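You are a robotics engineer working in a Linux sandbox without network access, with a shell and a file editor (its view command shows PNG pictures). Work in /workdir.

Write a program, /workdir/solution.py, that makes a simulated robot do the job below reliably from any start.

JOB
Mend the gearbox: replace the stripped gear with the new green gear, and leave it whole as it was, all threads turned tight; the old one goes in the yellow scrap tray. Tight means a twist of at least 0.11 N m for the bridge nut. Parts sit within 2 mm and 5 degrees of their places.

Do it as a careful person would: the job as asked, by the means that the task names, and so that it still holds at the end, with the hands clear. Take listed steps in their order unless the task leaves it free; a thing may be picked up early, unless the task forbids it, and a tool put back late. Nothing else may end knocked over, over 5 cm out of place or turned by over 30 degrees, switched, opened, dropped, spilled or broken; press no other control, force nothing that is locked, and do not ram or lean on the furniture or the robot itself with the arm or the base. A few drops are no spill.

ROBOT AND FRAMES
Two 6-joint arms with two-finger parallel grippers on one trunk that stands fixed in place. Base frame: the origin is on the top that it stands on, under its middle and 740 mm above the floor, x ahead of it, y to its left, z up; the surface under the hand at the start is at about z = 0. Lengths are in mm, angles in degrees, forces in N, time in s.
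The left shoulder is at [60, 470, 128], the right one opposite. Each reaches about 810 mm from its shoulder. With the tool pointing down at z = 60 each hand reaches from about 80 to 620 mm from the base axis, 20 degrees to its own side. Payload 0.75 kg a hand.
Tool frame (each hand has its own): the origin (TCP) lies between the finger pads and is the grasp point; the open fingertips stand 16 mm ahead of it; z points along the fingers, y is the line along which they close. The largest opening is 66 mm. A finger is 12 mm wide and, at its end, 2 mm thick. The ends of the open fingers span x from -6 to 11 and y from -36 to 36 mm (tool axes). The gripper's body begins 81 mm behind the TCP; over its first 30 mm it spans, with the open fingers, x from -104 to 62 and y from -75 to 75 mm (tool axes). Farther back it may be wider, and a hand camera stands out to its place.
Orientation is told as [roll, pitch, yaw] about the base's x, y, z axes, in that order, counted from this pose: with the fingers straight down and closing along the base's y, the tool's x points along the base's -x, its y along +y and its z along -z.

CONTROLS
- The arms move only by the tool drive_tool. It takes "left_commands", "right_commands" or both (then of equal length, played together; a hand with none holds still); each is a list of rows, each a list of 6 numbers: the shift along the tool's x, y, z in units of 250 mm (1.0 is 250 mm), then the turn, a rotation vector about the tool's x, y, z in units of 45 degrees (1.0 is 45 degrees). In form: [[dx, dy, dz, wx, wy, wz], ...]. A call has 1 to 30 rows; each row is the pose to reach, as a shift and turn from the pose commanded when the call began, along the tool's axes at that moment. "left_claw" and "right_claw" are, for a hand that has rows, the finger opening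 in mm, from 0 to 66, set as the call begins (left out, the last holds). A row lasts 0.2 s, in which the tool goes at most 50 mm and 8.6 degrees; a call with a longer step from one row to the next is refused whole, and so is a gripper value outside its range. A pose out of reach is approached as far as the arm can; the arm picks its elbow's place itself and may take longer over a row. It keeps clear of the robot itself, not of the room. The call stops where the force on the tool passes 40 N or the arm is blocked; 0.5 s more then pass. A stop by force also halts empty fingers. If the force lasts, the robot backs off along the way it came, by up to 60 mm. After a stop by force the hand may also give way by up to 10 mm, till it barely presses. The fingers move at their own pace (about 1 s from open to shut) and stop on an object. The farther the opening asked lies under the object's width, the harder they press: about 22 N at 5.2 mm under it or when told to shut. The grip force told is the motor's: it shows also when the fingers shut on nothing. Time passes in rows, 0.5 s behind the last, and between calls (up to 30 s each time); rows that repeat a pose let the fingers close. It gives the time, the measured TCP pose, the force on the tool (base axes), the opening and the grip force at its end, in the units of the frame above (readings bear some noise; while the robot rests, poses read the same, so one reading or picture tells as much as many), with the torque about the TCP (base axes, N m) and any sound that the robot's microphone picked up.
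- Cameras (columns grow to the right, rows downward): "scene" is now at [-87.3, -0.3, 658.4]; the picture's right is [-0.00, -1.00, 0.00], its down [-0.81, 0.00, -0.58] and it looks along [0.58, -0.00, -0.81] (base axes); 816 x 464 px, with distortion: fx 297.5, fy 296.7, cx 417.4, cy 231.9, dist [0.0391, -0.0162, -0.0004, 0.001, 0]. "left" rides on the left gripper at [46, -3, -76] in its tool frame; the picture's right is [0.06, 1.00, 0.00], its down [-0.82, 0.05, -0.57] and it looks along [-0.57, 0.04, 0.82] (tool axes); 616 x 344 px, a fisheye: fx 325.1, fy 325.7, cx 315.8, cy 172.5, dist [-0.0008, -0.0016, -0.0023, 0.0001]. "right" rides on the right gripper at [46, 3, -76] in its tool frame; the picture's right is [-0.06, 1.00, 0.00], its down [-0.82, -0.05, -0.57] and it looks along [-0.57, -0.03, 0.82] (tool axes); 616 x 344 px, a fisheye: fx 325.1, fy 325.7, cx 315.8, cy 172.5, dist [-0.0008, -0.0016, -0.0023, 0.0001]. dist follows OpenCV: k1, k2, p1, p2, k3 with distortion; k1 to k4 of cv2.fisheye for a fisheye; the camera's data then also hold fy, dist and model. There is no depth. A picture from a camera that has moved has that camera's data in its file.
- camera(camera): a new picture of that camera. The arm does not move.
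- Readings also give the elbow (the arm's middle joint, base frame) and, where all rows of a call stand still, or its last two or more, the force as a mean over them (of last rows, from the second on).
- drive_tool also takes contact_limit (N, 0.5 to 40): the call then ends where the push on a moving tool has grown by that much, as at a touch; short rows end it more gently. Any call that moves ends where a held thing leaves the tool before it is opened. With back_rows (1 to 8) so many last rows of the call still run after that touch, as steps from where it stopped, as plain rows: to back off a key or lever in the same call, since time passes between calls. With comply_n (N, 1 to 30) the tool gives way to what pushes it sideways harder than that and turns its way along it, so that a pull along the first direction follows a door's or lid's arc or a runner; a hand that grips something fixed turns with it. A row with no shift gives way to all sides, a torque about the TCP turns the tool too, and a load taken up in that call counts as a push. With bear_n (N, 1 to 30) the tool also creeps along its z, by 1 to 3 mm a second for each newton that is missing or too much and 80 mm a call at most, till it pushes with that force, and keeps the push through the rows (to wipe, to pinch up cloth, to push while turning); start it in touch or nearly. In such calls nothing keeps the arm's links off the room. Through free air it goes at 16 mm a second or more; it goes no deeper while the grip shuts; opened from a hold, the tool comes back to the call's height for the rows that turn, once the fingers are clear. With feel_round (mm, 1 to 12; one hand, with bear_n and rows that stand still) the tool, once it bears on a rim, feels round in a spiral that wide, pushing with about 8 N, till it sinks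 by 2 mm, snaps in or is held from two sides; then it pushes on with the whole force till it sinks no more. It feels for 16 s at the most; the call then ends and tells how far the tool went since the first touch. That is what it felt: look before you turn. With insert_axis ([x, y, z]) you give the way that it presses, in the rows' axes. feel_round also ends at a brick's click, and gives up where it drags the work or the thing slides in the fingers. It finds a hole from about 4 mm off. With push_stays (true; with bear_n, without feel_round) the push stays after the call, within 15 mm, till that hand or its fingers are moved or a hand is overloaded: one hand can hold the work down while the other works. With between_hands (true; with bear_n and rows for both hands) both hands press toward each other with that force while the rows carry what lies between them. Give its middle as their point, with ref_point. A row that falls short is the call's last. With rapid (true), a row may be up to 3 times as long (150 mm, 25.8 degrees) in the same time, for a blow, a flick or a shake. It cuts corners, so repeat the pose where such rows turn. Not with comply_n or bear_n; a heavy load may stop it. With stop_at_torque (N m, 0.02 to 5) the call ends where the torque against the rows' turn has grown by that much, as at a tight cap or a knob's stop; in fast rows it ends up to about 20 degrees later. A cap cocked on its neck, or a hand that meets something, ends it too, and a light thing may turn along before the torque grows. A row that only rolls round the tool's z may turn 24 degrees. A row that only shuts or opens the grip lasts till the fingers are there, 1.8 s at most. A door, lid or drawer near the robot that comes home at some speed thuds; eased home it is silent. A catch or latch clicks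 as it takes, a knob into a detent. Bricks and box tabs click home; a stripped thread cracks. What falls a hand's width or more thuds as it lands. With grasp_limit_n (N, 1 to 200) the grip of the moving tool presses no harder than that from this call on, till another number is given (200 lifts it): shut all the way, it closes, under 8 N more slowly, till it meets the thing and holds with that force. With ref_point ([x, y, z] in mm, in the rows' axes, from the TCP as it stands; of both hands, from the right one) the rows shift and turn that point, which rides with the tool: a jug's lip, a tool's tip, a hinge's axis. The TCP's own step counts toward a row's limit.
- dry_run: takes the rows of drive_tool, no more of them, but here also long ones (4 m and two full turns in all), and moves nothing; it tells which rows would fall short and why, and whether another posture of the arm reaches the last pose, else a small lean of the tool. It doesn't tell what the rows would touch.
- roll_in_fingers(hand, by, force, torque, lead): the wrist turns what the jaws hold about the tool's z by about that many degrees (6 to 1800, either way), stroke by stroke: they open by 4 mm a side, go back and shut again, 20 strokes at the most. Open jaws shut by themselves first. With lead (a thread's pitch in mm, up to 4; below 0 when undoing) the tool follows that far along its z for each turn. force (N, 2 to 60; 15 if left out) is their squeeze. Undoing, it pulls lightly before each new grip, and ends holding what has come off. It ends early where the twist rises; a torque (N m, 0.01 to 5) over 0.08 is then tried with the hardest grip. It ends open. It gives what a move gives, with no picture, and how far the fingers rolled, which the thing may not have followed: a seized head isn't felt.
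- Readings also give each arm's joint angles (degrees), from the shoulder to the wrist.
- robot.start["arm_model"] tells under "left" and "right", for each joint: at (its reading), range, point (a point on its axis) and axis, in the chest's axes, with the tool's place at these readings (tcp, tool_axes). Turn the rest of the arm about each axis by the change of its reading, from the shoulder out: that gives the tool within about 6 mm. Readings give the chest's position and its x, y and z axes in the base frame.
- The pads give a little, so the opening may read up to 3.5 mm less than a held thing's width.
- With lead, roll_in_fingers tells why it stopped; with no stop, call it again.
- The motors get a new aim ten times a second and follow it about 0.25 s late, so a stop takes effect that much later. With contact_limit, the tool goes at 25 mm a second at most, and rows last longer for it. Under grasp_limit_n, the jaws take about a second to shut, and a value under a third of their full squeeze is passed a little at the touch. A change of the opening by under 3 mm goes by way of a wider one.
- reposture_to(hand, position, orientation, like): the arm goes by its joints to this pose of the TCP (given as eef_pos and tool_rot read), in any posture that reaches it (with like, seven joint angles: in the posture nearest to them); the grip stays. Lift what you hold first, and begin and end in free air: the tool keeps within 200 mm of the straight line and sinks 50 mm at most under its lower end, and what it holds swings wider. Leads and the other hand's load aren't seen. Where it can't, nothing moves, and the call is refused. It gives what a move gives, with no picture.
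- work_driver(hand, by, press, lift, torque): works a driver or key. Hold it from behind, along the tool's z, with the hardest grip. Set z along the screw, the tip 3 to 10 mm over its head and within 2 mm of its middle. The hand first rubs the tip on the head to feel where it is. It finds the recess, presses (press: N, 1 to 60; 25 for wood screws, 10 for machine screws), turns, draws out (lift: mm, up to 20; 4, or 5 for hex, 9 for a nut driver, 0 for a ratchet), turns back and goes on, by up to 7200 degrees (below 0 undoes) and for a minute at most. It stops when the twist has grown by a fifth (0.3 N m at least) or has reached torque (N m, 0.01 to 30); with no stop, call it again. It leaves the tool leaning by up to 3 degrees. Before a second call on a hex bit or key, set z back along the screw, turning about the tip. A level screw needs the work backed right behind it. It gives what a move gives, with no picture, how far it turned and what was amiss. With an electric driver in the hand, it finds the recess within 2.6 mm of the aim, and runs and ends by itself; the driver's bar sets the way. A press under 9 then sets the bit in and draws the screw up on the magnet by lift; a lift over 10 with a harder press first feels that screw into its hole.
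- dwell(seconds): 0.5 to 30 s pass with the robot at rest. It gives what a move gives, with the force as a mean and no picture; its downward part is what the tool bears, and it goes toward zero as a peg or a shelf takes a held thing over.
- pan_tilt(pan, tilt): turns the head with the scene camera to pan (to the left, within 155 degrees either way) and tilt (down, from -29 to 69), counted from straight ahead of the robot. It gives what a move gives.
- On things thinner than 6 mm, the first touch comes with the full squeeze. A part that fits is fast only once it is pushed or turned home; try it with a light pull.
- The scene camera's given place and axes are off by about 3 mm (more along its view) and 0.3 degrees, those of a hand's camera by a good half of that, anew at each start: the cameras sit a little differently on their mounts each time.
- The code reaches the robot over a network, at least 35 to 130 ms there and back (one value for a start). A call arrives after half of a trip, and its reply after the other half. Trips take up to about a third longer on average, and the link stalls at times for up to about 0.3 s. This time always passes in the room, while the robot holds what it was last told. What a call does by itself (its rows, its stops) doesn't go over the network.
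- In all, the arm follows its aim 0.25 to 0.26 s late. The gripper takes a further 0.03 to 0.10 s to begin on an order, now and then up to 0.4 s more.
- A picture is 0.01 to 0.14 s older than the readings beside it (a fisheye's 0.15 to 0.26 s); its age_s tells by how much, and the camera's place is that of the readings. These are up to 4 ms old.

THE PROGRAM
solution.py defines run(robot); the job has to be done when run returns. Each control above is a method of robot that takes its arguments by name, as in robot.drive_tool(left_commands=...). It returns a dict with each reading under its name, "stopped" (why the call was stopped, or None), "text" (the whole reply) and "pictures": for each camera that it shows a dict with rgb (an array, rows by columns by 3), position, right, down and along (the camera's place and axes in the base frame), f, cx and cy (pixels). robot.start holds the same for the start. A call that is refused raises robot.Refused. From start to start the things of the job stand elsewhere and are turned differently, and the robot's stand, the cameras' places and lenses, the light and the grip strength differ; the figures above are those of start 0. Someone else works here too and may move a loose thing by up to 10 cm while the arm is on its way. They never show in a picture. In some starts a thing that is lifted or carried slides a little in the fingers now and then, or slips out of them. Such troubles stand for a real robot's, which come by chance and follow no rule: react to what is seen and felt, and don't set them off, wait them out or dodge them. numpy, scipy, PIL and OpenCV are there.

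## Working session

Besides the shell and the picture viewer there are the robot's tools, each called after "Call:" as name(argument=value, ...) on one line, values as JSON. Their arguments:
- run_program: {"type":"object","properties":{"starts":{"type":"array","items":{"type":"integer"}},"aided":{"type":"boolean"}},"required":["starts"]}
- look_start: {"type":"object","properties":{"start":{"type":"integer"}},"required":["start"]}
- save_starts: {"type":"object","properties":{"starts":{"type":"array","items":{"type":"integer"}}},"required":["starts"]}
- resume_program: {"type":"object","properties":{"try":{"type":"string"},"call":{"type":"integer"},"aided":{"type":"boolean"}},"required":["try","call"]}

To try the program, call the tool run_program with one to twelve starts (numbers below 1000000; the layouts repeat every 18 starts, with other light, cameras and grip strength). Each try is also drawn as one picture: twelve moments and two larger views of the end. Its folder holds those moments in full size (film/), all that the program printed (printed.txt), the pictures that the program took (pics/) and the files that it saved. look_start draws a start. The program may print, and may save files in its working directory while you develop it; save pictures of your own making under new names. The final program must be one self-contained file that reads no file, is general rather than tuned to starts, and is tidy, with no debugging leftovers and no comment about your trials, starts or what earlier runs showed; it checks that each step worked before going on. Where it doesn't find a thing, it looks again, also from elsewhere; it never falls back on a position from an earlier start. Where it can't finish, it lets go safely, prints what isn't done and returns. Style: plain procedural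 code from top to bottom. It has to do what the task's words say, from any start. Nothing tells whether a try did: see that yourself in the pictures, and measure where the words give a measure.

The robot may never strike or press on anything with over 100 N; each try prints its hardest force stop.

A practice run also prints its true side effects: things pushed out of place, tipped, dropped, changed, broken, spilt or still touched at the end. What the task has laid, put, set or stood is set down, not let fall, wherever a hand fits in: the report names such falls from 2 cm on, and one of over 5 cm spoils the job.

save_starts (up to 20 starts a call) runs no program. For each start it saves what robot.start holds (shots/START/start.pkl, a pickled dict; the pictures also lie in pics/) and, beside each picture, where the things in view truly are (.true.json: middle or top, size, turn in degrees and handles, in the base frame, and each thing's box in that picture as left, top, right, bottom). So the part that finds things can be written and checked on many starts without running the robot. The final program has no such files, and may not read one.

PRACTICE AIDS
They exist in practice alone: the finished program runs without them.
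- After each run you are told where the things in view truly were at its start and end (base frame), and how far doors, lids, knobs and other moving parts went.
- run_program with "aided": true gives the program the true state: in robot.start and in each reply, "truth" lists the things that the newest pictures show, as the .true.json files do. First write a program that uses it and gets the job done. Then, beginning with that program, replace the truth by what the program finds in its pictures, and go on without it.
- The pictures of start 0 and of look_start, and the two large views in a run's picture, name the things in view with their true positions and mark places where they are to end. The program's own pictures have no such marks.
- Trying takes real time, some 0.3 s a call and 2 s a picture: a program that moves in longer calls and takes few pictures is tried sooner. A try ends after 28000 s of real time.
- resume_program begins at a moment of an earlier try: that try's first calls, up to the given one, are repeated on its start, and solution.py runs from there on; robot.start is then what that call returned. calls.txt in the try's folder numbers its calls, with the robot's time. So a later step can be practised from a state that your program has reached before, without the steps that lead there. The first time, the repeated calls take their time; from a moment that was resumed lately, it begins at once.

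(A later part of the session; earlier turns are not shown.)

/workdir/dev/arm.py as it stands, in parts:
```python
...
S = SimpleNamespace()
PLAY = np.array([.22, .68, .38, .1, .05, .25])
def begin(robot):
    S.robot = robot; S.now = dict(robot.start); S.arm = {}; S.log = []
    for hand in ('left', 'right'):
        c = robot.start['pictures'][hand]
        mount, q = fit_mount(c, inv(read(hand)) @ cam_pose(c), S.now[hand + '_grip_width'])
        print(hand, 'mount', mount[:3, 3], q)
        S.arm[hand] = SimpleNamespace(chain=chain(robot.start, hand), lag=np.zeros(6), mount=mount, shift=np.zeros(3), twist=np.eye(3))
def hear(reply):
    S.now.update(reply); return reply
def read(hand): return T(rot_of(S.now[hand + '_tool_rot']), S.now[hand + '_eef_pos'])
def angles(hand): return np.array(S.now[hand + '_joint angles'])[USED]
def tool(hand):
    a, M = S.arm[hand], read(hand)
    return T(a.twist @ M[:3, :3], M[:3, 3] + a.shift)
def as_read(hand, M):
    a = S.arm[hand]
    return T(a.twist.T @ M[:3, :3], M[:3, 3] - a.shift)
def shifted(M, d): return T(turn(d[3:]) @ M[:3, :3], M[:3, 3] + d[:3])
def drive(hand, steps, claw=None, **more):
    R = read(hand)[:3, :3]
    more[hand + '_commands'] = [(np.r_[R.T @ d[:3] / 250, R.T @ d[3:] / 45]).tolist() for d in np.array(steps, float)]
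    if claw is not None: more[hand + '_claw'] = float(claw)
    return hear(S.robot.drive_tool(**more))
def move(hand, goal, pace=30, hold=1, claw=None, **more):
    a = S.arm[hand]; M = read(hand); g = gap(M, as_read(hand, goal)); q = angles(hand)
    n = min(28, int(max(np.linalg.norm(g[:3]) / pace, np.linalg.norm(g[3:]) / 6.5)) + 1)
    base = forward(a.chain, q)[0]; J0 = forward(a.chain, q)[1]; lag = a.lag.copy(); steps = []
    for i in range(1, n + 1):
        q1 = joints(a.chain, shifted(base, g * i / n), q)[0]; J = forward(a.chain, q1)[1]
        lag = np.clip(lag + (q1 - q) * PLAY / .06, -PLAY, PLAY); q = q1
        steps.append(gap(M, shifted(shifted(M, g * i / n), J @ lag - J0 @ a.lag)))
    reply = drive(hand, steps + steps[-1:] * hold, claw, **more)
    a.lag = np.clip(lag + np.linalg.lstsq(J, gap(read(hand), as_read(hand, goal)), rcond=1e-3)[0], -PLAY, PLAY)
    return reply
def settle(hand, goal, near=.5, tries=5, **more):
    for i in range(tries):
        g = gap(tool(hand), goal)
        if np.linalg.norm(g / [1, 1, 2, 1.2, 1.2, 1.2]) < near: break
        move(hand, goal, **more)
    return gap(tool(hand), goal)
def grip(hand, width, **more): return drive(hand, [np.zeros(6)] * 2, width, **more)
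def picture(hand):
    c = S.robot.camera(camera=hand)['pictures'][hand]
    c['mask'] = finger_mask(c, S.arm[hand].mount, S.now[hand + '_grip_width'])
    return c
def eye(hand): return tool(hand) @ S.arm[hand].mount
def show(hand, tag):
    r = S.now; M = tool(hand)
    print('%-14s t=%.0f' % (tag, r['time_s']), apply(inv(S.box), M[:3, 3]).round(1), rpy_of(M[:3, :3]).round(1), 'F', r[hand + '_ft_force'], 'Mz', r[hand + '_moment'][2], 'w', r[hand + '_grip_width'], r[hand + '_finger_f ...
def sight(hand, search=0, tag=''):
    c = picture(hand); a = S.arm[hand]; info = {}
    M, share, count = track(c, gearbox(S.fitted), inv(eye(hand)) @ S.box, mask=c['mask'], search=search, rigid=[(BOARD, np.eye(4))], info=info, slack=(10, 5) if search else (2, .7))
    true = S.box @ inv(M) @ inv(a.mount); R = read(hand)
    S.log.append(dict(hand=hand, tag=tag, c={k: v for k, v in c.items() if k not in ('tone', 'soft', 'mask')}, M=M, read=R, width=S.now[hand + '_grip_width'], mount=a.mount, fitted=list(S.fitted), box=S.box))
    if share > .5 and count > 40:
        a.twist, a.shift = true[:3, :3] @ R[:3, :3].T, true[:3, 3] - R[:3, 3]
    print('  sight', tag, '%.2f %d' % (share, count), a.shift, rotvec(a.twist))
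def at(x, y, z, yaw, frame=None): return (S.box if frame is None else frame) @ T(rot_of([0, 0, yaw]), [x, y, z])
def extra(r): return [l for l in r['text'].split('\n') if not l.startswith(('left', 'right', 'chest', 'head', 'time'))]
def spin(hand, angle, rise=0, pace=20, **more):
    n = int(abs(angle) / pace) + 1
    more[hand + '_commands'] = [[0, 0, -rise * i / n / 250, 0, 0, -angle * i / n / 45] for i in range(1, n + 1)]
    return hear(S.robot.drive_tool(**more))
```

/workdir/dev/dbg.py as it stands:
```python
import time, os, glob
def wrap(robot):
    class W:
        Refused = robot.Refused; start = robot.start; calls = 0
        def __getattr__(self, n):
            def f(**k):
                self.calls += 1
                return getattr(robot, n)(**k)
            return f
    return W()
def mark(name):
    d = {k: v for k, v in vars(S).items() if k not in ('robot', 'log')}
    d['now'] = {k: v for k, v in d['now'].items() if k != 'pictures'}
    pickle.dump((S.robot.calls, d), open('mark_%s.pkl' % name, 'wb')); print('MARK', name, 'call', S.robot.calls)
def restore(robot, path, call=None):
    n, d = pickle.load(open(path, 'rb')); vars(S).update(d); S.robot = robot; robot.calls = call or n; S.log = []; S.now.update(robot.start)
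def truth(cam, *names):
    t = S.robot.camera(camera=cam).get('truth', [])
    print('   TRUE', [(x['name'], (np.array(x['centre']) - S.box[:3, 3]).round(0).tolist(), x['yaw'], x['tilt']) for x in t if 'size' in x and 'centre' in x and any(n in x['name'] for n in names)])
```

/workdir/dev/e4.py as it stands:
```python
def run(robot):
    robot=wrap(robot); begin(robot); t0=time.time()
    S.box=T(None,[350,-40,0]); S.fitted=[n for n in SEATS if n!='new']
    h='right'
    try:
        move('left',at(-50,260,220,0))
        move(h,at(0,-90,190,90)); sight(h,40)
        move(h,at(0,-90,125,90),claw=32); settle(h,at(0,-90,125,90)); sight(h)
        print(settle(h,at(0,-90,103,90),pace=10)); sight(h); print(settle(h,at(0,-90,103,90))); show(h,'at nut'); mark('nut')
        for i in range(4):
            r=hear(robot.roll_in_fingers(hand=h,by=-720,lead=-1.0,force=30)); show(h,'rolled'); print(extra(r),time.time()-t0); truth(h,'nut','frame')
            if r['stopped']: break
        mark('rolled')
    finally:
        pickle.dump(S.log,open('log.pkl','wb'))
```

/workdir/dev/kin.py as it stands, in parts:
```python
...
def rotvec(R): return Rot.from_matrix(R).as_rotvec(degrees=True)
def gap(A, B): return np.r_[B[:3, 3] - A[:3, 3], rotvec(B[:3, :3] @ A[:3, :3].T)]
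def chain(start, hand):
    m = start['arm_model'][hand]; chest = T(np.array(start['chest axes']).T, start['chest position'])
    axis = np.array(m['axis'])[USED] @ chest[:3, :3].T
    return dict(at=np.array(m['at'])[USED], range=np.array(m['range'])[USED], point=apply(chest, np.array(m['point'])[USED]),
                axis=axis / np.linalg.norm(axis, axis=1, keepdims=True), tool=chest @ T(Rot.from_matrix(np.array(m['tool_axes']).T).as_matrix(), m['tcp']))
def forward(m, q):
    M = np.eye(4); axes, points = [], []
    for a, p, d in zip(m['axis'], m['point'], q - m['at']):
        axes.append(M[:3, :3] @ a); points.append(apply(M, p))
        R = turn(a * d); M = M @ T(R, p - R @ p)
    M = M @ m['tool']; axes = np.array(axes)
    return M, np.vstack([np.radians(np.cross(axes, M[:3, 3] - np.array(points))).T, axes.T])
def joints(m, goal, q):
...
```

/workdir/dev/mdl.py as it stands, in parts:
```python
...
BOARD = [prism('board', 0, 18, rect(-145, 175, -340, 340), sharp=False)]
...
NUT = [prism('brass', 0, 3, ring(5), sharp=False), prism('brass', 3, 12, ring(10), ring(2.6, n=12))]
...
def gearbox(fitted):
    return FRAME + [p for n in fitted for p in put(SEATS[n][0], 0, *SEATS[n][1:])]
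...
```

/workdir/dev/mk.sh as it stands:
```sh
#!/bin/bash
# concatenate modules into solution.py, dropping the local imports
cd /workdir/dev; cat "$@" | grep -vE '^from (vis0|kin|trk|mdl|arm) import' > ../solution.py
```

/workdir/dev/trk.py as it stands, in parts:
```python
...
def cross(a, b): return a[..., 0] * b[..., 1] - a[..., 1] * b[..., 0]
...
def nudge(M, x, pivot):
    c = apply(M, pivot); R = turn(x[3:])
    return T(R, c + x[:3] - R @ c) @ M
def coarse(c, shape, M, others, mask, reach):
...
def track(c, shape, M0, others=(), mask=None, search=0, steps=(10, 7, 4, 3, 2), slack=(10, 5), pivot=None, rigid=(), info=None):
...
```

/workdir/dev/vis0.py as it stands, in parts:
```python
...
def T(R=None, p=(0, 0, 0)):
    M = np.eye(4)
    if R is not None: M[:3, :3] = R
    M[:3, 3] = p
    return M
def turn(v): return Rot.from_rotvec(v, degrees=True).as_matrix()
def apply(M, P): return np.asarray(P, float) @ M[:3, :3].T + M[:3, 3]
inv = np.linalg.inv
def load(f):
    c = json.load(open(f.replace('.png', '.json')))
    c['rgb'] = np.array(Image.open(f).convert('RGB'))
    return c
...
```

Call:
resume_program(try="014_start1", call=320, aided=true)

```text
start 1: the program ran to its end; ended at 532 s after 113 calls; force stops 0; side effects: gb frame is still touched; gb stripped is still touched; picture: runs/015_start1/film.png
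truly, at the start (base frame, mm): blue gear middle [350.0, -13.0, 62.0], turned -90.0 degrees; green gear middle [336.0, -252.0, 30.0], turned -56.0 degrees; white gear middle [350.0, -81.0, 77.0], turned -90.0 degrees; bearing bridge middle [350.0, -40.0, 88.0], turned -90.0 degrees; bridge nut middle [350.0, 50.0, 91.0], turned -90.0 degrees; bridge nut middle [350.0, -130.0, 91.0], turned -90.0 degrees; output pulley middle [350.0, -81.0, 99.0], turned -90.0 degrees; stripped gear middle [350.0, -47.0, 66.0], turned -90.0 degrees; yellow scrap tray top [435.0, 175.0, 22.0], turned -90.0 degrees; motor pinion middle [350.0, 22.0, 59.0], turned to 0.0 degrees (shut 0.0, open 360.0); gearbox frame middle [350.0, -40.0, 56.0], turned -90.0 degrees; yellow scrap tray middle [435.0, 175.0, 29.0], turned -90.0 degrees; cream project board middle [365.0, -40.0, 16.0], turned -90.0 degrees; gearbox leaflet middle [635.0, -40.0, 133.0], turned -90.0 degrees
truly, at the end (base frame, mm): blue gear middle [350.0, -12.0, 62.0], turned -90.0 degrees; green gear middle [336.0, -252.0, 30.0], turned -56.0 degrees; white gear middle [262.0, -59.0, 41.0], turned -90.0 degrees; bearing bridge middle [262.0, -16.0, 47.0], turned -90.0 degrees; bridge nut middle [265.0, 65.0, 24.0], turned -129.0 degrees; bridge nut middle [265.0, -119.0, 24.0], turned 170.0 degrees; output pulley middle [262.0, -58.0, 63.0], turned -90.0 degrees; stripped gear middle [350.0, -47.0, 93.0], turned 90.0 degrees; motor pinion middle [350.0, 22.0, 59.0], turned to 0.0 degrees (shut 0.0, open 360.0); gearbox frame middle [350.0, -40.0, 56.0], turned -90.0 degrees; cream project board middle [365.0, -40.0, 16.0], turned -90.0 degrees; yellow scrap tray middle [435.0, 175.0, 29.0], turned -90.0 degrees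; gearbox leaflet middle [635.0, -40.0, 133.0], turned -90.0 degrees
truly, parts that move: motor pinion turns from 0 (shut) to 360 (open) degrees: 0 at the start, 0 to 0 on the way, 0 at the end
t=462 [ 0.6 -6.8 79.6] [  0.3   0.4 -82.6] F [-0.2, -0.1, 12.2] Mz 0.02 w 49.3 32.4 
  sight down 1.00 104 [-1.58  0.53  2.56] [1.76 2.01 2.73]
   TRUE [('stripped gear', [0.0, -7.0, 72.0], 97.0, 2), ('gearbox frame', [0.0, 0.0, 56.0], -90.0, 0)]
holder         t=464 [ 4.  88.7 72.6] [  0.2 -51.7 -89.1] F [-0.7, -0.2, 12.4] Mz -0.03 w 41.8 0.4 
  sight over 0.74 61 [-1.64  0.43  2.82] [1.78 1.96 2.87]
try 1 0 0 [ 0.54  1.27  1.18  0.36 -0.19 -0.31]
down           t=477 [-0.  -6.6 92.4] [ -0.1  -0.2 -90.1] F [2.3, 2.2, 1.1] Mz 0.11 w 49.3 33.3 
down           t=479 [ 0.3 -6.3 74.1] [  0.    0.1 -90. ] F [0.0, 0.8, 2.1] Mz -0.02 w 49.3 32.4 
  sight down 0.96 102 [-1.63  0.52  2.7 ] [1.76 1.9  2.65]
   TRUE [('stripped gear', [0.0, -7.0, 66.0], 90.0, 1), ('gearbox frame', [0.0, 0.0, 56.0], -90.0, 0)]
holder         t=482 [ 4.3 88.8 72.6] [  0.2 -51.7 -89.1] F [0.0, 0.2, 11.9] Mz 0.01 w 41.8 0.0 
  sight over 0.76 62 [-1.51  0.39  3.  ] [1.8  1.88 2.93]
try 2 0 0 [ 0.01  0.01 -0.7   0.04  0.18 -0.17]
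down           t=495 [ 0.4 -6.6 93.3] [ -0.2  -0.1 -89.9] F [1.2, 2.1, 2.2] Mz 0.01 w 49.3 32.8 
down           t=497 [ 0.5 -6.3 74.2] [ -0.2  -0.  -89.7] F [0.4, 1.5, 7.3] Mz 0.0 w 49.3 32.6 
  sight down 0.94 100 [-1.64  0.57  2.65] [1.83 1.89 2.65]
   TRUE [('stripped gear', [0.0, -7.0, 66.0], 90.0, 1), ('gearbox frame', [0.0, 0.0, 56.0], -90.0, 0)]
holder         t=500 [ 4.5 88.8 72.6] [  0.2 -51.7 -89.1] F [-0.7, 0.1, 12.2] Mz 0.02 w 41.8 0.1 
  sight over 0.75 63 [-1.76  0.4   3.07] [1.83 1.89 2.86]
try 0 2 0 [-0.24  1.1  -0.37  0.03  0.05  0.31]
down           t=513 [-0.2 -6.5 94.8] [  0.1  -0.2 -90.1] F [1.9, 1.4, 0.9] Mz -0.03 w 49.3 32.7 
down           t=515 [ 0.3 -6.  74.4] [ -0.1  -0.5 -90. ] F [1.1, -0.1, 6.5] Mz -0.02 w 49.3 32.7 
  sight down 0.96 102 [-1.84  0.55  2.5 ] [1.85 1.92 2.67]
   TRUE [('stripped gear', [0.0, -7.0, 66.0], 90.0, 0), ('gearbox frame', [0.0, 0.0, 56.0], -90.0, 0)]
holder         t=518 [ 4.6 88.9 72.6] [  0.2 -51.7 -89.1] F [-0.4, -0.3, 11.0] Mz -0.01 w 41.8 0.0 
  sight over 0.88 64 [-1.57  0.38  2.66] [1.75 1.91 2.97]
try -3 0 0 [-0.03  0.42 -1.26 -0.1   0.04  0.1 ]
down           t=531 [ -2.   -7.1 104.5] [  0.3   0.5 -90. ] F [-0.7, 0.4, 14.8] Mz 0.02 w 49.3 32.9 
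  sight down 0.79 95 [-1.61  0.42  2.87] [1.68 1.89 2.97]
   TRUE [('stripped gear', [-2.0, -8.0, 97.0], 90.0, 1), ('gearbox frame', [0.0, 0.0, 56.0], -90.0, 0)]
holder         t=532 [ 4.7 89.  72.6] [  0.2 -51.7 -89.1] F [-0.2, 0.0, 11.5] Mz 0.01 w 41.8 0.1
```

```bash
cd /workdir; cut -c1-200 runs/015_start1/printed.txt | head -40
```

```text
  sight turned 1.00 35 [-1.93 -0.91  2.56] [2.11 2.24 2.8 ]
turned         t=413 [ -0.5  -6.6 126.3] [ -0.1   0.  -90.2] F [1.0, 1.1, 1.6] Mz 0.05 w 49.3 32.5 
left           t=413 [-59.5 261.  225.2] [-1.1 -0.5  0.2] F [0.0, -0.3, 0.1] Mz -0.03 w 65.8 0.0 
[47.7 -4.4 96.1 -0.3 86.9 45.7]
[ 38.1   9.8 107.7  59.   46.  -91.4]
left           t=417 [ -0.3 128.9 146.8] [ -0.8 -49.9 -89.7] F [-2.8, 1.2, -0.3] Mz 0.04 w 41.8 0.0 
  sight lean 0.95 156 [2.18 8.83 2.5 ] [-0.77  1.81  1.88]
[ 0.52 -0.13  0.4  -0.18 -0.16 -0.18]
  sight lean 0.89 110 [1.91 8.63 1.98] [-0.42  1.83  1.75]
[ 0.29  0.17  0.22 -0.13 -0.13 -0.23]
press          t=424 [ 0.3 92.8 74.9] [ -0.2 -49.9 -89.5] F [0.4, -0.2, 2.1] Mz -0.01 w 41.8 0.1 
press          t=425 [ 1.3 91.8 73.1] [ -0.1 -50.4 -89.5] F [-1.3, 0.2, 4.9] Mz -0.05 w 41.8 0.0 
press          t=427 [ 2.1 90.3 72.8] [  0.  -51.  -89.3] F [0.4, 0.3, 8.8] Mz -0.04 w 41.8 0.1 
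press          t=428 [ 3.  88.6 72.7] [  0.1 -51.6 -89.2] F [-0.3, 0.0, 11.8] Mz -0.07 w 41.8 0.3 
  sight pressing 0.42 24 [1.91 8.63 1.98] [-0.42  1.83  1.75]
   TRUE [('stripped gear', [-1.0, -6.0, 117.0], 90.0, 0), ('gearbox frame', [0.0, 0.0, 56.0], -90.0, 0)]
MARK h call 338
  sight over 0.75 62 [-1.37 -0.55  2.66] [2.09 2.16 2.73]
try 0 0 0 [-0.53 -0.65 -1.36 -0.34  0.19  0.04]
down           t=441 [ 0.4 -7.1 96. ] [  0.3   0.2 -90. ] F [1.1, 0.3, 2.8] Mz 0.06 w 49.3 32.5 
down           t=443 [ 0.2 -7.4 73.9] [  0.1   0.  -90.2] F [0.1, -1.8, 2.7] Mz 0.06 w 49.3 32.9 
  sight down 0.96 102 [-1.67  0.01  2.55] [1.9  2.07 2.57]
   TRUE [('stripped gear', [0.0, -7.0, 66.0], 90.0, 0), ('gearbox frame', [0.0, 0.0, 56.0], -90.0, 0)]
holder         t=446 [ 3.6 88.7 72.6] [  0.2 -51.6 -89.2] F [-0.3, -0.2, 11.8] Mz -0.02 w 41.8 0.4 
  sight over 0.69 78 [-1.32  0.01  2.39] [1.83 2.07 2.9 ]
try 0 0 7.5 [ 0.22 -0.41 -0.89 -0.22 -0.19 -0.33]
down           t=459 [ 0.5 -6.6 95.9] [ -0.1   0.1 -82.4] F [0.2, 0.6, 1.9] Mz 0.0 w 49.3 33.1 
down           t=462 [ 0.6 -6.8 79.6] [  0.3   0.4 -82.6] F [-0.2, -0.1, 12.2] Mz 0.02 w 49.3 32.4 
  sight down 1.00 104 [-1.58  0.53  2.56] [1.76 2.01 2.73]
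   TRUE [('stripped gear', [0.0, -7.0, 72.0], 97.0, 2), ('gearbox frame', [0.0, 0.0, 56.0], -90.0, 0)]
holder         t=464 [ 4.  88.7 72.6] [  0.2 -51.7 -89.1] F [-0.7, -0.2, 12.4] Mz -0.03 w 41.8 0.4 
  sight over 0.74 61 [-1.64  0.43  2.82] [1.78 1.96 2.87]
try 1 0 0 [ 0.54  1.27  1.18  0.36 -0.19 -0.31]
down           t=477 [-0.  -6.6 92.4] [ -0.1  -0.2 -90.1] F [2.3, 2.2, 1.1] Mz 0.11 w 49.3 33.3 
down           t=479 [ 0.3 -6.3 74.1] [  0.    0.1 -90. ] F [0.0, 0.8, 2.1] Mz -0.02 w 49.3 32.4 
  sight down 0.96 102 [-1.63  0.52  2.7 ] [1.76 1.9  2.65]
   TRUE [('stripped gear', [0.0, -7.0, 66.0], 90.0, 1), ('gearbox frame', [0.0, 0.0, 56.0], -90.0, 0)]
holder         t=482 [ 4.3 88.8 72.6] [  0.2 -51.7 -89.1] F [0.0, 0.2, 11.9] Mz 0.01 w 41.8 0.0 
  sight over 0.76 62 [-1.51  0.39  3.  ] [1.8  1.88 2.93]
try 2 0 0 [ 0.01  0.01 -0.7   0.04  0.18 -0.17]
```

```bash
cd /workdir; python3 - <<'EOF'
import re
s=open('dev/trk.py').read()
s=s.replace('''    c = apply(M, pivot); R = turn(x[3:])
    return T(R, c + x[:3] - R @ c) @ M''','''    R = turn(x[3:])
    return M @ T(R, pivot + x[:3] - R @ pivot)''')
open('dev/trk.py','w').write(s)
s=open('dev/arm.py').read()
s=s.replace("lag=np.zeros(6), mount","lag=np.zeros(6), push=np.zeros(6), mount")
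old=s[s.index('def move('):s.index('def settle(')]
new='''def move(hand, goal, pace=30, hold=1, claw=None, firm=False, **more):
    a = S.arm[hand]; M = shifted(read(hand), a.push); g = gap(M, as_read(hand, goal)); q = angles(hand)
    n = min(30 - hold, int(max(np.linalg.norm(g[:3]) / pace, np.linalg.norm(g[3:]) / 6.5)) + 1)
    base, J0 = forward(a.chain, q); lag = a.lag.copy(); steps = []
    for i in range(1, n + 1):
        q1 = joints(a.chain, shifted(base, g * i / n), q)[0]; J = forward(a.chain, q1)[1]
        lag = np.clip(lag + (q1 - q) * PLAY / .06, -PLAY, PLAY); q = q1
        steps.append(gap(M, shifted(shifted(M, g * i / n), J @ lag - J0 @ a.lag)))
    reply = drive(hand, steps + steps[-1:] * hold, claw, **more)
    left = gap(read(hand), as_read(hand, goal))
    a.lag = np.clip(lag + np.linalg.lstsq(J, left, rcond=1e-3)[0], -PLAY, PLAY)
    a.push = (left - J @ (a.lag - lag)) * (firm and not reply['stopped'])
    return reply
'''
s=s.replace(old,new)
open('dev/arm.py','w').write(s)
s=open('dev/dbg.py').read()
s=s.replace("S.now.update(robot.start)\n","S.now.update(robot.start)\n    for a in S.arm.values(): vars(a).setdefault('push', np.zeros(6))\n")
open('dev/dbg.py','w').write(s)
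EOF
sed -n 256,264p runs/012_start1/calls.txt
cat > dev/e6.py <<'EOF'
def follow(hand, shape, P, slack, search=0, others=(), tag=''):
    c=picture(hand); E=inv(eye(hand)); info={}
    M,share,count=track(c,shape,E@P,[(s,E@N) for s,N in others],c['mask'],search,slack=slack,info=info)
    S.log.append(dict(hand=hand, tag=tag, c={k: v for k, v in c.items() if k not in ('tone', 'soft', 'mask')}, M=M, E=E, width=S.now[hand + '_grip_width'], mount=S.arm[hand].mount, box=S.box))
    P=inv(E)@M; print('  follow',tag,'%.2f %d'%(share,count),apply(inv(S.box),P[:3,3]),rotvec(P[:3,:3]),'in tool',apply(inv(tool(hand)),P[:3,3]))
    return P
def run(robot):
    robot=wrap(robot); restore(robot,'/workdir/runs/012_start1/mark_bridge.pkl',CALL); h='right'
    try:
        S.fitted=['blue','old','white','bridge','pulley']
        move(h,at(0,-8,140,90)); move(h,at(-85,-79,110,90),claw=50); sight(h,tag='')
        env=[(BOARD,S.box),(gearbox(S.fitted),S.box)]
        P=follow(h,NUT,S.box@T(None,[-85,-79,18]),(4,4,.3,1,1,.01),20,env,'nut')
        p=apply(inv(S.box),P[:3,3]); settle(h,at(p[0],p[1],55,90))
        P=follow(h,NUT,P,(4,4,.3,1,1,.01),0,env,'nut'); p=apply(inv(S.box),P[:3,3]); print(settle(h,at(p[0],p[1],37,90)))
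        P=follow(h,NUT,P,(4,4,.3,1,1,.01),0,env,'nut')
        grip(h,0); show(h,'gripped'); P=follow(h,NUT,P,(4,4,.3,1,1,.01),0,env,'nut held'); N=inv(tool(h))@P
        move(h,at(p[0],p[1],130,90)); follow(h,NUT,tool(h)@N,(2,2,2,2,2,.01),0,env,'nut held')
        q6=angles(h)[5]; print(angles(h))
        move(h,at(0,-90,130,90)); sight(h,tag='nut held'); 
        print(settle(h,at(0,-90,120,90))); sight(h,tag='nut held'); follow(h,NUT,tool(h)@N,(2,2,2,2,2,.01),0,env,'nut held')
        mark('n')
        for dx,dy in ((0,0),(1,0),(2,0),(0,2),(0,-3),(0,0)):
            print('try',dx,dy,settle(h,at(dx,-90+dy,118,90),near=.5))
            move(h,at(dx,-90+dy,105,90),pace=2,hold=2,firm=True); show(h,'down'); sight(h,tag='down'); truth('scene','nut','frame')
            mark('on')
            move(h,at(dx,-90+dy,118,90),pace=5)
    finally:
        pickle.dump(S.log,open('log.pkl','wb'))
CALL=259
EOF
dev/mk.sh vis0.py kin.py trk.py mdl.py arm.py dbg.py e6.py
```

```text
256 350.9 s drive_tool
257 351.9 s drive_tool
258 352.0 s camera
259 353.1 s drive_tool
260 354.0 s drive_tool
261 355.4 s drive_tool
262 356.6 s drive_tool
263 356.7 s camera
264 357.7 s drive_tool
```

Call:
resume_program(try="012_start1", call=260, aided=true)

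```text
start 1: the program ran to its end; ended at 426 s after 78 calls; force stops 0; side effects: gb nut1 is still touched; picture: runs/016_start1/film.png
truly, at the start (base frame, mm): blue gear middle [350.0, -13.0, 62.0], turned -90.0 degrees; green gear middle [336.0, -252.0, 30.0], turned -56.0 degrees; white gear middle [350.0, -81.0, 77.0], turned -90.0 degrees; bearing bridge middle [350.0, -40.0, 88.0], turned -90.0 degrees; bridge nut middle [350.0, 50.0, 91.0], turned -90.0 degrees; bridge nut middle [350.0, -130.0, 91.0], turned -90.0 degrees; output pulley middle [350.0, -81.0, 99.0], turned -90.0 degrees; stripped gear middle [350.0, -47.0, 66.0], turned -90.0 degrees; yellow scrap tray top [435.0, 175.0, 22.0], turned -90.0 degrees; motor pinion middle [350.0, 22.0, 59.0], turned to 0.0 degrees (shut 0.0, open 360.0); gearbox frame middle [350.0, -40.0, 56.0], turned -90.0 degrees; yellow scrap tray middle [435.0, 175.0, 29.0], turned -90.0 degrees; cream project board middle [365.0, -40.0, 16.0], turned -90.0 degrees; gearbox leaflet middle [635.0, -40.0, 133.0], turned -90.0 degrees
truly, at the end (base frame, mm): blue gear middle [351.0, -14.0, 66.0], turned -91.0 degrees; green gear middle [336.0, -252.0, 30.0], turned -56.0 degrees; white gear middle [352.0, -82.0, 85.0], turned -89.0 degrees; bearing bridge middle [352.0, -40.0, 93.0], turned -89.0 degrees; bridge nut middle [266.0, 67.0, 24.0], turned -129.0 degrees; bridge nut middle [352.0, -130.0, 106.0], turned 158.0 degrees; output pulley middle [352.0, -81.0, 106.0], turned -89.0 degrees; stripped gear middle [351.0, -49.0, 72.0], turned -89.0 degrees; yellow scrap tray top [435.0, 175.0, 22.0], turned -90.0 degrees; gearbox frame middle [351.0, -42.0, 62.0], turned -89.0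 degrees; cream project board middle [365.0, -40.0, 16.0], turned -90.0 degrees; motor pinion middle [350.0, 20.0, 61.0], turned to 1.3 degrees (shut 0.0, open 360.0); yellow scrap tray middle [435.0, 175.0, 29.0], turned -90.0 degrees; gearbox leaflet middle [635.0, -40.0, 133.0], turned -90.0 degrees
truly, parts that move: motor pinion turns from 0 (shut) to 360 (open) degrees: 0 at the start, 0 to 1.3 on the way, 1.3 at the end
d 0.91 184 [-1.93  0.16  1.71] [2.32 2.68 2.63]
[ 0.03  0.14  0.39  0.14 -0.03 -0.09]
  sight nut held 0.86 145 [-1.7   0.17  1.57] [2.33 2.67 2.61]
  follow nut held 0.87 26 [  0.39 -92.41  99.54] [-0.67  0.19  0.08] in tool [ 2.24 -0.2  19.93]
MARK n call 283
try 0 0 [ 0.3  -0.27 -0.37 -0.17  0.08 -0.05]
down           t=380 [  1.  -88.6 110. ] [ 0.  -0.3 89.9] F [-1.5, 0.5, 11.5] Mz 0.05 w 18.4 32.9 
  sight down 0.80 152 [-3.03  0.41  1.3 ] [2.36 2.16 2.36]
   TRUE [('bridge nut', [-84.0, 107.0, 24.0], -129.0, 0), ('bridge nut', [1.0, -90.0, 96.0], 168.0, 0), ('gearbox frame', [0.0, 0.0, 56.0], -90.0, 0)]
MARK on call 291
try 1 0 [ 0.13  0.39 -0.4  -0.01 -0.01 -0.01]
down           t=389 [  1.8 -88.7 114.1] [-0.3 -0.6 90.1] F [-0.5, -0.4, 15.0] Mz 0.04 w 18.2 33.1 
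  sight down 0.85 171 [-3.06 -0.31  1.75] [2.37 1.6  2.35]
   TRUE [('bridge nut', [-84.0, 107.0, 24.0], -129.0, 0), ('bridge nut', [3.0, -91.0, 100.0], 167.0, 1), ('gearbox frame', [0.0, 0.0, 56.0], -90.0, 0)]
MARK on call 300
try 2 0 [ 0.96  1.11  1.95  0.06 -0.06  0.12]
down           t=398 [  2.1 -90.  114.4] [-0.3 -0.5 90. ] F [-1.6, -0.5, 14.9] Mz 0.0 w 18.2 32.2 
  sight down 0.87 153 [-3.27 -0.18  1.83] [2.42 1.48 2.32]
   TRUE [('bridge nut', [-84.0, 108.0, 24.0], -129.0, 0), ('bridge nut', [3.0, -91.0, 100.0], 167.0, 1), ('gearbox frame', [0.0, 0.0, 56.0], -90.0, 0)]
MARK on call 309
try 0 2 [ 0.87 -0.42 -0.23  0.01 -0.03  0.04]
down           t=407 [ -0.6 -88.1 109.9] [-0.1 -0.2 90.1] F [-3.3, -1.4, 11.3] Mz -0.07 w 18.1 33.2 
  sight down 0.82 155 [-3.17 -0.39  1.8 ] [2.39 1.51 2.31]
   TRUE [('bridge nut', [-84.0, 108.0, 24.0], -129.0, 0), ('bridge nut', [1.0, -90.0, 96.0], 165.0, 0), ('gearbox frame', [0.0, 0.0, 56.0], -90.0, 0)]
MARK on call 318
try 0 -3 [ 1.37  0.79 -0.7   0.04 -0.26  0.06]
down           t=416 [ -0.4 -93.4 110.7] [ 0.2 -0.2 89.9] F [-2.9, 4.1, 7.6] Mz 0.06 w 17.6 33.2 
  sight down 0.49 85 [-3.17 -0.39  1.8 ] [2.39 1.51 2.31]
   TRUE [('bridge nut', [-84.0, 107.0, 24.0], -129.0, 0), ('bridge nut', [1.0, -94.0, 96.0], 158.0, 3), ('gearbox frame', [1.0, -2.0, 62.0], -90.0, 3)]
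MARK on call 327
try 0 0 [-1.03 -0.01 -0.6  -0.06  0.14  0.06]
down           t=425 [  0.4 -89.3 110.6] [-0.3 -0.5 89.9] F [-1.7, -0.5, 6.0] Mz -0.02 w 17.6 33.0 
  sight down 0.82 155 [-4.09 -0.04  1.41] [2.37 1.24 2.42]
   TRUE [('bridge nut', [-84.0, 107.0, 24.0], -129.0, 0), ('bridge nut', [1.0, -90.0, 96.0], 157.0, 1), ('gearbox frame', [1.0, 0.0, 57.0], -90.0, 1)]
MARK on call 336
```

```bash
cd /workdir; cut -c1-200 runs/016_start1/printed.txt | head -24
```

```text
  sight  0.84 114 [-2.35 -0.12  1.93] [2.13 2.74 2.76]
  follow nut 0.69 37 [-85.01 -79.07  18.  ] [ 0.01 -0.01  0.  ] in tool [-0.56  1.19 95.93]
  follow nut 0.96 55 [-85.14 -78.83  18.02] [ 0. -0.  0.] in tool [-0.03  0.26 37.31]
[ 0.61 -0.    0.27  0.03 -0.09 -0.11]
  follow nut 0.90 52 [-85.17 -78.86  18.04] [ 0.01 -0.02  0.  ] in tool [ 0.02 -0.61 18.69]
gripped        t=366 [-84.4 -76.8  38.6] [-0.2 -0.6 90. ] F [0.0, 0.2, 0.3] Mz 0.05 w 18.5 33.5 
  follow nut held 0.90 27 [-84.35 -78.43  18.05] [ 0.01 -0.03  0.  ] in tool [ 1.81 -0.03 20.56]
  follow nut held 1.00 30 [-86.94 -83.94 106.63] [-1.    0.35 -0.05] in tool [ 1.96 -0.07 20.41]
[ 61.2  11.9  94.5  -3.6  74.8 -25. ]
  sight nut held 0.91 184 [-1.93  0.16  1.71] [2.32 2.68 2.63]
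[ 0.03  0.14  0.39  0.14 -0.03 -0.09]
  sight nut held 0.86 145 [-1.7   0.17  1.57] [2.33 2.67 2.61]
  follow nut held 0.87 26 [  0.39 -92.41  99.54] [-0.67  0.19  0.08] in tool [ 2.24 -0.2  19.93]
MARK n call 283
try 0 0 [ 0.3  -0.27 -0.37 -0.17  0.08 -0.05]
down           t=380 [  1.  -88.6 110. ] [ 0.  -0.3 89.9] F [-1.5, 0.5, 11.5] Mz 0.05 w 18.4 32.9 
  sight down 0.80 152 [-3.03  0.41  1.3 ] [2.36 2.16 2.36]
   TRUE [('bridge nut', [-84.0, 107.0, 24.0], -129.0, 0), ('bridge nut', [1.0, -90.0, 96.0], 168.0, 0), ('gearbox frame', [0.0, 0.0, 56.0], -90.0, 0)]
MARK on call 291
try 1 0 [ 0.13  0.39 -0.4  -0.01 -0.01 -0.01]
down           t=389 [  1.8 -88.7 114.1] [-0.3 -0.6 90.1] F [-0.5, -0.4, 15.0] Mz 0.04 w 18.2 33.1 
  sight down 0.85 171 [-3.06 -0.31  1.75] [2.37 1.6  2.35]
   TRUE [('bridge nut', [-84.0, 107.0, 24.0], -129.0, 0), ('bridge nut', [3.0, -91.0, 100.0], 167.0, 1), ('gearbox frame', [0.0, 0.0, 56.0], -90.0, 0)]
MARK on call 300
```

```bash
cd /workdir; sed -n 280,288p runs/016_start1/calls.txt; python3 - <<'EOF'
s=open('dev/e6.py').read()
s=s[:s.index('def run')]
open('dev/fol.py','w').write(s)
EOF
cat > dev/e6.py <<'EOF'
def run(robot):
    robot=wrap(robot); restore(robot,'/workdir/runs/016_start1/mark_n.pkl',CALL); h='right'
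    try:
        for d in ((0,0,15),(0,10,15),(0,0,15),(0,0,0)):
            move(h,at(d[0],-90+d[1],120+d[2],90)); print(apply(inv(S.box),tool(h)[:3,3]),angles(h),S.arm[h].lag)
            for i in range(2):
                hear(robot.dwell(seconds=2)); print('   dwell',apply(inv(S.box),tool(h)[:3,3]),angles(h))
            drive(h,[np.zeros(6)]*2); print('   still',apply(inv(S.box),tool(h)[:3,3]),angles(h))
        spin(h,-(150-angles(h)[5])*SG); print(angles(h)); 
        R=tool(h)[:3,:3]; N=np.array([2.1,0,20.]); G=lambda z: T(turn(np.degrees(np.cross(R[:,2],[0,0,-1])))@R, apply(S.box,[0,-90,z])-R@[N[0],N[1],0])
        print(settle(h,G(118))); move(h,G(107),pace=2,hold=2,firm=True); show(h,'down'); truth('scene','nut','frame')
        for k in range(11):
            q=angles(h)[5]
            r=spin(h,-300,-.67,pace=20,stop_at_torque=.15); show(h,'turned %.0f'%(angles(h)[5]-q)); print(extra(r)); truth('scene','nut','frame')
            if r['stopped']: break
            grip(h,28); show(h,'open'); spin(h,300,pace=23); R=tool(h)[:3,:3]; N=np.zeros(3); settle(h,G(107-k*.67),near=.8); grip(h,0); show(h,'shut')
        mark('t')
        for k in range(8):
            q=angles(h)[5]
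            r=spin(h,-4,0,pace=2); show(h,'more %.1f'%(angles(h)[5]-q)); print(extra(r)); truth('scene','nut')
    finally:
        pickle.dump(S.log,open('log.pkl','wb'))
CALL=281
SG=-1
EOF
grep -n "q6\|angles" dev/e4.py | head -5; python3 - <<'EOF'
import sys; sys.path.insert(0,'/workdir/dev')
from kin import *
import pickle
s=pickle.load(open('/workdir/shots/1/start.pkl','rb'))
for h in ('left','right'):
    m=chain(s,h); print(h,m['axis'][5],m['range'].tolist())
EOF
```

```text
280 370.4 s drive_tool
281 371.4 s drive_tool
282 372.4 s drive_tool
283 372.4 s camera
284 372.6 s camera
285 373.6 s drive_tool
286 374.6 s drive_tool
287 375.6 s drive_tool
288 376.6 s drive_tool
left [ 0.01 -0.02  1.  ] [[-175.0, 175.0], [-104.0, 70.0], [2.0, 178.0], [-175.0, 175.0], [-105.0, 126.0], [-175.0, 175.0]]
right [-0.02 -0.02 -1.  ] [[-175.0, 175.0], [-104.0, 70.0], [2.0, 178.0], [-175.0, 175.0], [-105.0, 126.0], [-175.0, 175.0]]
```

```bash
cd /workdir; sed -i 's/spin(h,-(150-angles(h)\[5\])\*SG)/spin(h,150-angles(h)[5]*SG)/; s/^CALL=281/CALL=282/' dev/e6.py; dev/mk.sh vis0.py kin.py trk.py mdl.py arm.py dbg.py fol.py e6.py
```

```text
(no output)
```

Call:
resume_program(try="016_start1", call=282, aided=true)

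```text
start 1: the program ran to its end; ended at 438 s after 52 calls; force stops 1, the hardest at 42 N; side effects: none; picture: runs/017_start1/film.png
truly, at the start (base frame, mm): blue gear middle [350.0, -13.0, 62.0], turned -90.0 degrees; green gear middle [336.0, -252.0, 30.0], turned -56.0 degrees; white gear middle [350.0, -81.0, 77.0], turned -90.0 degrees; bearing bridge middle [350.0, -40.0, 88.0], turned -90.0 degrees; bridge nut middle [350.0, 50.0, 91.0], turned -90.0 degrees; bridge nut middle [350.0, -130.0, 91.0], turned -90.0 degrees; output pulley middle [350.0, -81.0, 99.0], turned -90.0 degrees; stripped gear middle [350.0, -47.0, 66.0], turned -90.0 degrees; yellow scrap tray top [435.0, 175.0, 22.0], turned -90.0 degrees; motor pinion middle [350.0, 22.0, 59.0], turned to 0.0 degrees (shut 0.0, open 360.0); gearbox frame middle [350.0, -40.0, 56.0], turned -90.0 degrees; yellow scrap tray middle [435.0, 175.0, 29.0], turned -90.0 degrees; cream project board middle [365.0, -40.0, 16.0], turned -90.0 degrees; gearbox leaflet middle [635.0, -40.0, 133.0], turned -90.0 degrees
truly, at the end (base frame, mm): blue gear middle [350.0, -13.0, 62.0], turned -90.0 degrees; green gear middle [336.0, -252.0, 30.0], turned -56.0 degrees; white gear middle [350.0, -82.0, 77.0], turned -90.0 degrees; bearing bridge middle [350.0, -40.0, 88.0], turned -90.0 degrees; bridge nut middle [266.0, 67.0, 24.0], turned -129.0 degrees; bridge nut middle [350.0, -130.0, 95.0], turned -145.0 degrees; output pulley middle [350.0, -82.0, 99.0], turned -90.0 degrees; stripped gear middle [351.0, -47.0, 66.0], turned -90.0 degrees; yellow scrap tray top [435.0, 175.0, 22.0], turned -90.0 degrees; gearbox frame middle [350.0, -40.0, 56.0], turned -90.0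 degrees; cream project board middle [365.0, -40.0, 16.0], turned -90.0 degrees; motor pinion middle [350.0, 22.0, 59.0], turned to 0.0 degrees (shut 0.0, open 360.0); yellow scrap tray middle [435.0, 175.0, 29.0], turned -90.0 degrees; gearbox leaflet middle [635.0, -40.0, 133.0], turned -90.0 degrees
truly, parts that move: motor pinion turns from 0 (shut) to 360 (open) degrees: 0 at the start, 0 to 0 on the way, 0 at the end
z -0.01 w 0.0 0.3 stopped in row 8 (right hand): the force on the tool passed its limit at 42 N (the readings are from after the stop); the commanded pose is now the measured one
['stops so far: 1, the hardest at 42 N', 'stopped in row 8 (right hand): the force on the tool passed its limit at 42 N (the readings are from after the stop); the commanded pose is now the measured one']
   TRUE [('bridge nut', [-84.0, 107.0, 24.0], -129.0, 0), ('bridge nut', [1.0, -90.0, 95.0], -145.0, 0), ('gearbox frame', [0.0, 0.0, 56.0], -90.0, 0)]
MARK t call 318
more 2.5       t=429 [  0.3 -92.2 118.1] [-0.3 -0.5 92.7] F [0.0, -0.4, -0.1] Mz 0.06 w 0.0 0.1 
['stops so far: 1, the hardest at 42 N']
   TRUE [('bridge nut', [-84.0, 107.0, 24.0], -129.0, 0), ('bridge nut', [0.0, -90.0, 95.0], -145.0, 0)]
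more 4.1       t=430 [  0.1 -92.9 118.3] [-0.3 -0.3 88.5] F [-0.1, 1.8, 1.2] Mz 0.05 w 0.0 0.1 
['stops so far: 1, the hardest at 42 N']
   TRUE [('bridge nut', [-84.0, 107.0, 24.0], -129.0, 0), ('bridge nut', [0.0, -90.0, 95.0], -145.0, 0)]
more 4.0       t=432 [ -0.4 -93.5 118.1] [-0.1 -0.2 84.6] F [-2.4, -2.9, -0.3] Mz 0.07 w 0.0 0.0 
['stops so far: 1, the hardest at 42 N']
   TRUE [('bridge nut', [-84.0, 107.0, 24.0], -129.0, 0), ('bridge nut', [0.0, -90.0, 95.0], -145.0, 0)]
more 4.2       t=433 [ -0.  -93.2 118.1] [-0.1 -0.3 80.4] F [-1.7, -2.4, -0.9] Mz 0.05 w 0.0 0.1 
['stops so far: 1, the hardest at 42 N']
   TRUE [('bridge nut', [-84.0, 107.0, 24.0], -129.0, 0), ('bridge nut', [0.0, -90.0, 95.0], -145.0, 0)]
more 3.9       t=434 [ -0.6 -93.6 118.1] [-0.  -0.2 76.5] F [-1.5, -3.1, -0.8] Mz 0.03 w 0.0 0.1 
['stops so far: 1, the hardest at 42 N']
   TRUE [('bridge nut', [-84.0, 107.0, 24.0], -129.0, 0), ('bridge nut', [0.0, -90.0, 95.0], -145.0, 0)]
more 4.2       t=435 [ -0.  -93.2 118.2] [-0.1 -0.2 72.3] F [-2.0, -2.5, -1.3] Mz 0.08 w 0.0 0.1 
['stops so far: 1, the hardest at 42 N']
   TRUE [('bridge nut', [-84.0, 107.0, 24.0], -129.0, 0), ('bridge nut', [0.0, -90.0, 95.0], -145.0, 0)]
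more 3.6       t=437 [ -0.7 -93.4 118.2] [ 0.1 -0.1 68.7] F [-1.3, -1.4, -0.6] Mz 0.06 w 0.0 0.0 
['stops so far: 1, the hardest at 42 N']
   TRUE [('bridge nut', [-84.0, 107.0, 24.0], -129.0, 0), ('bridge nut', [0.0, -90.0, 95.0], -145.0, 0)]
more 4.4       t=438 [ -0.4 -92.8 118.1] [-0.1 -0.4 64.3] F [-0.3, -0.5, 0.7] Mz 0.04 w 0.0 0.1 
['stops so far: 1, the hardest at 42 N']
   TRUE [('bridge nut', [-84.0, 107.0, 24.0], -129.0, 0), ('bridge nut', [0.0, -90.0, 95.0], -145.0, 0)]
```

```bash
cd /workdir; cut -c1-170 runs/017_start1/printed.txt | sed "s/('bridge nut', \[-84.0, 10..0, 24.0\], -129.0, 0), //" | grep -v '^\[\]' | head -64
```

```text
[ -0.8  -91.53 134.97] [ 51.   18.8  82.8  -3.8  78.7 -35.7] [-0.17 -0.34 -0.38  0.1   0.05 -0.25]
   dwell [ -0.5  -91.23 136.17] [ 50.9  18.7  82.7  -3.8  78.7 -35.7]
   dwell [ -0.5  -91.43 137.07] [ 50.9  18.7  82.6  -3.8  78.9 -35.7]
   still [ -0.4  -91.43 137.37] [ 50.9  18.6  82.5  -3.7  78.9 -35.7]
[ -0.3  -79.33 135.17] [ 51.8  20.8  79.8  -3.5  79.9 -35.1] [ 0.17  0.56 -0.15  0.02 -0.05  0.25]
   dwell [ -0.2  -78.93 135.47] [ 51.8  20.8  79.7  -3.5  80.  -35. ]
   dwell [ -0.2  -78.53 135.27] [ 51.8  20.8  79.6  -3.5  80.  -35. ]
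   still [ -0.2  -78.43 135.27] [ 51.8  20.8  79.5  -3.5  80.  -35. ]
[  0.4  -90.53 136.47] [ 50.9  18.9  82.3  -3.7  78.9 -35.8] [-0.16 -0.43  0.28 -0.05  0.04 -0.24]
   dwell [  0.3  -90.83 136.47] [ 50.9  18.8  82.4  -3.7  78.9 -35.8]
   dwell [  0.1  -91.03 136.77] [ 50.9  18.8  82.5  -3.7  78.9 -35.8]
   still [  0.1  -91.13 136.77] [ 50.8  18.8  82.5  -3.7  78.9 -35.8]
[  0.8  -89.33 121.17] [ 50.8  19.7  84.   -3.5  76.3 -35.6] [ 0.14  0.67  0.38 -0.1  -0.05  0.25]
   dwell [  0.6  -89.83 120.17] [ 50.8  19.7  84.2  -3.5  76.2 -35.6]
   dwell [  0.5  -90.03 119.67] [ 50.8  19.8  84.3  -3.5  76.2 -35.6]
   still [  0.5  -90.23 119.37] [ 50.8  19.8  84.3  -3.5  76.2 -35.6]
[  50.8   19.8   84.4   -3.4   76.  -149.2]
[-0.32 -2.1  -1.26 -0.5   0.23 -0.07]
down           t=410 [ -1.  -88.6 114.2] [  -0.6    0.6 -156.7] F [-1.3, 0.6, 11.7] Mz -0.05 w 18.4 33.1 
   TRUE [('bridge nut', [1.0, -87.0, 100.0], -79.0, 1), ('gearbox frame', [0.0, 0.0, 56.0], -90.0, 0)]
turned 300     t=414 [  0.9 -92.3 108.6] [ -0.1   0.1 -97. ] F [-0.2, 0.5, 9.4] Mz 0.04 w 17.8 32.9 
   TRUE [('bridge nut', [1.0, -90.0, 95.0], -27.0, 0), ('gearbox frame', [0.0, 0.0, 56.0], -90.0, 0)]
open           t=416 [  0.4 -92.4 105.7] [ -0.1   0.2 -97.2] F [2.0, 1.1, 1.7] Mz 0.01 w 27.8 0.1 
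shut           t=426 [  2.9 -90.1 118.1] [  -0.6    1.  -157.9] F [-1.0, 2.1, 32.0] Mz -0.05 w 0.0 24.7 
turned 107     t=428 [  0.4 -91.8 118.1] [-0.3 -0.6 95.1] F [1.0, 0.8, 0.4] Mz -0.01 w 0.0 0.3 stopped in row 8 (right hand): the force on the tool passed its limit at 42
['stops so far: 1, the hardest at 42 N', 'stopped in row 8 (right hand): the force on the tool passed its limit at 42 N (the readings are from after the stop); the comman
   TRUE [('bridge nut', [1.0, -90.0, 95.0], -145.0, 0), ('gearbox frame', [0.0, 0.0, 56.0], -90.0, 0)]
MARK t call 318
more 2.5       t=429 [  0.3 -92.2 118.1] [-0.3 -0.5 92.7] F [0.0, -0.4, -0.1] Mz 0.06 w 0.0 0.1 
['stops so far: 1, the hardest at 42 N']
   TRUE [('bridge nut', [0.0, -90.0, 95.0], -145.0, 0)]
more 4.1       t=430 [  0.1 -92.9 118.3] [-0.3 -0.3 88.5] F [-0.1, 1.8, 1.2] Mz 0.05 w 0.0 0.1 
['stops so far: 1, the hardest at 42 N']
   TRUE [('bridge nut', [0.0, -90.0, 95.0], -145.0, 0)]
more 4.0       t=432 [ -0.4 -93.5 118.1] [-0.1 -0.2 84.6] F [-2.4, -2.9, -0.3] Mz 0.07 w 0.0 0.0 
['stops so far: 1, the hardest at 42 N']
   TRUE [('bridge nut', [0.0, -90.0, 95.0], -145.0, 0)]
more 4.2       t=433 [ -0.  -93.2 118.1] [-0.1 -0.3 80.4] F [-1.7, -2.4, -0.9] Mz 0.05 w 0.0 0.1 
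['stops so far: 1, the hardest at 42 N']
   TRUE [('bridge nut', [0.0, -90.0, 95.0], -145.0, 0)]
more 3.9       t=434 [ -0.6 -93.6 118.1] [-0.  -0.2 76.5] F [-1.5, -3.1, -0.8] Mz 0.03 w 0.0 0.1 
['stops so far: 1, the hardest at 42 N']
   TRUE [('bridge nut', [0.0, -90.0, 95.0], -145.0, 0)]
more 4.2       t=435 [ -0.  -93.2 118.2] [-0.1 -0.2 72.3] F [-2.0, -2.5, -1.3] Mz 0.08 w 0.0 0.1 
['stops so far: 1, the hardest at 42 N']
   TRUE [('bridge nut', [0.0, -90.0, 95.0], -145.0, 0)]
more 3.6       t=437 [ -0.7 -93.4 118.2] [ 0.1 -0.1 68.7] F [-1.3, -1.4, -0.6] Mz 0.06 w 0.0 0.0 
['stops so far: 1, the hardest at 42 N']
   TRUE [('bridge nut', [0.0, -90.0, 95.0], -145.0, 0)]
more 4.4       t=438 [ -0.4 -92.8 118.1] [-0.1 -0.4 64.3] F [-0.3, -0.5, 0.7] Mz 0.04 w 0.0 0.1 
['stops so far: 1, the hardest at 42 N']
   TRUE [('bridge nut', [0.0, -90.0, 95.0], -145.0, 0)]
```

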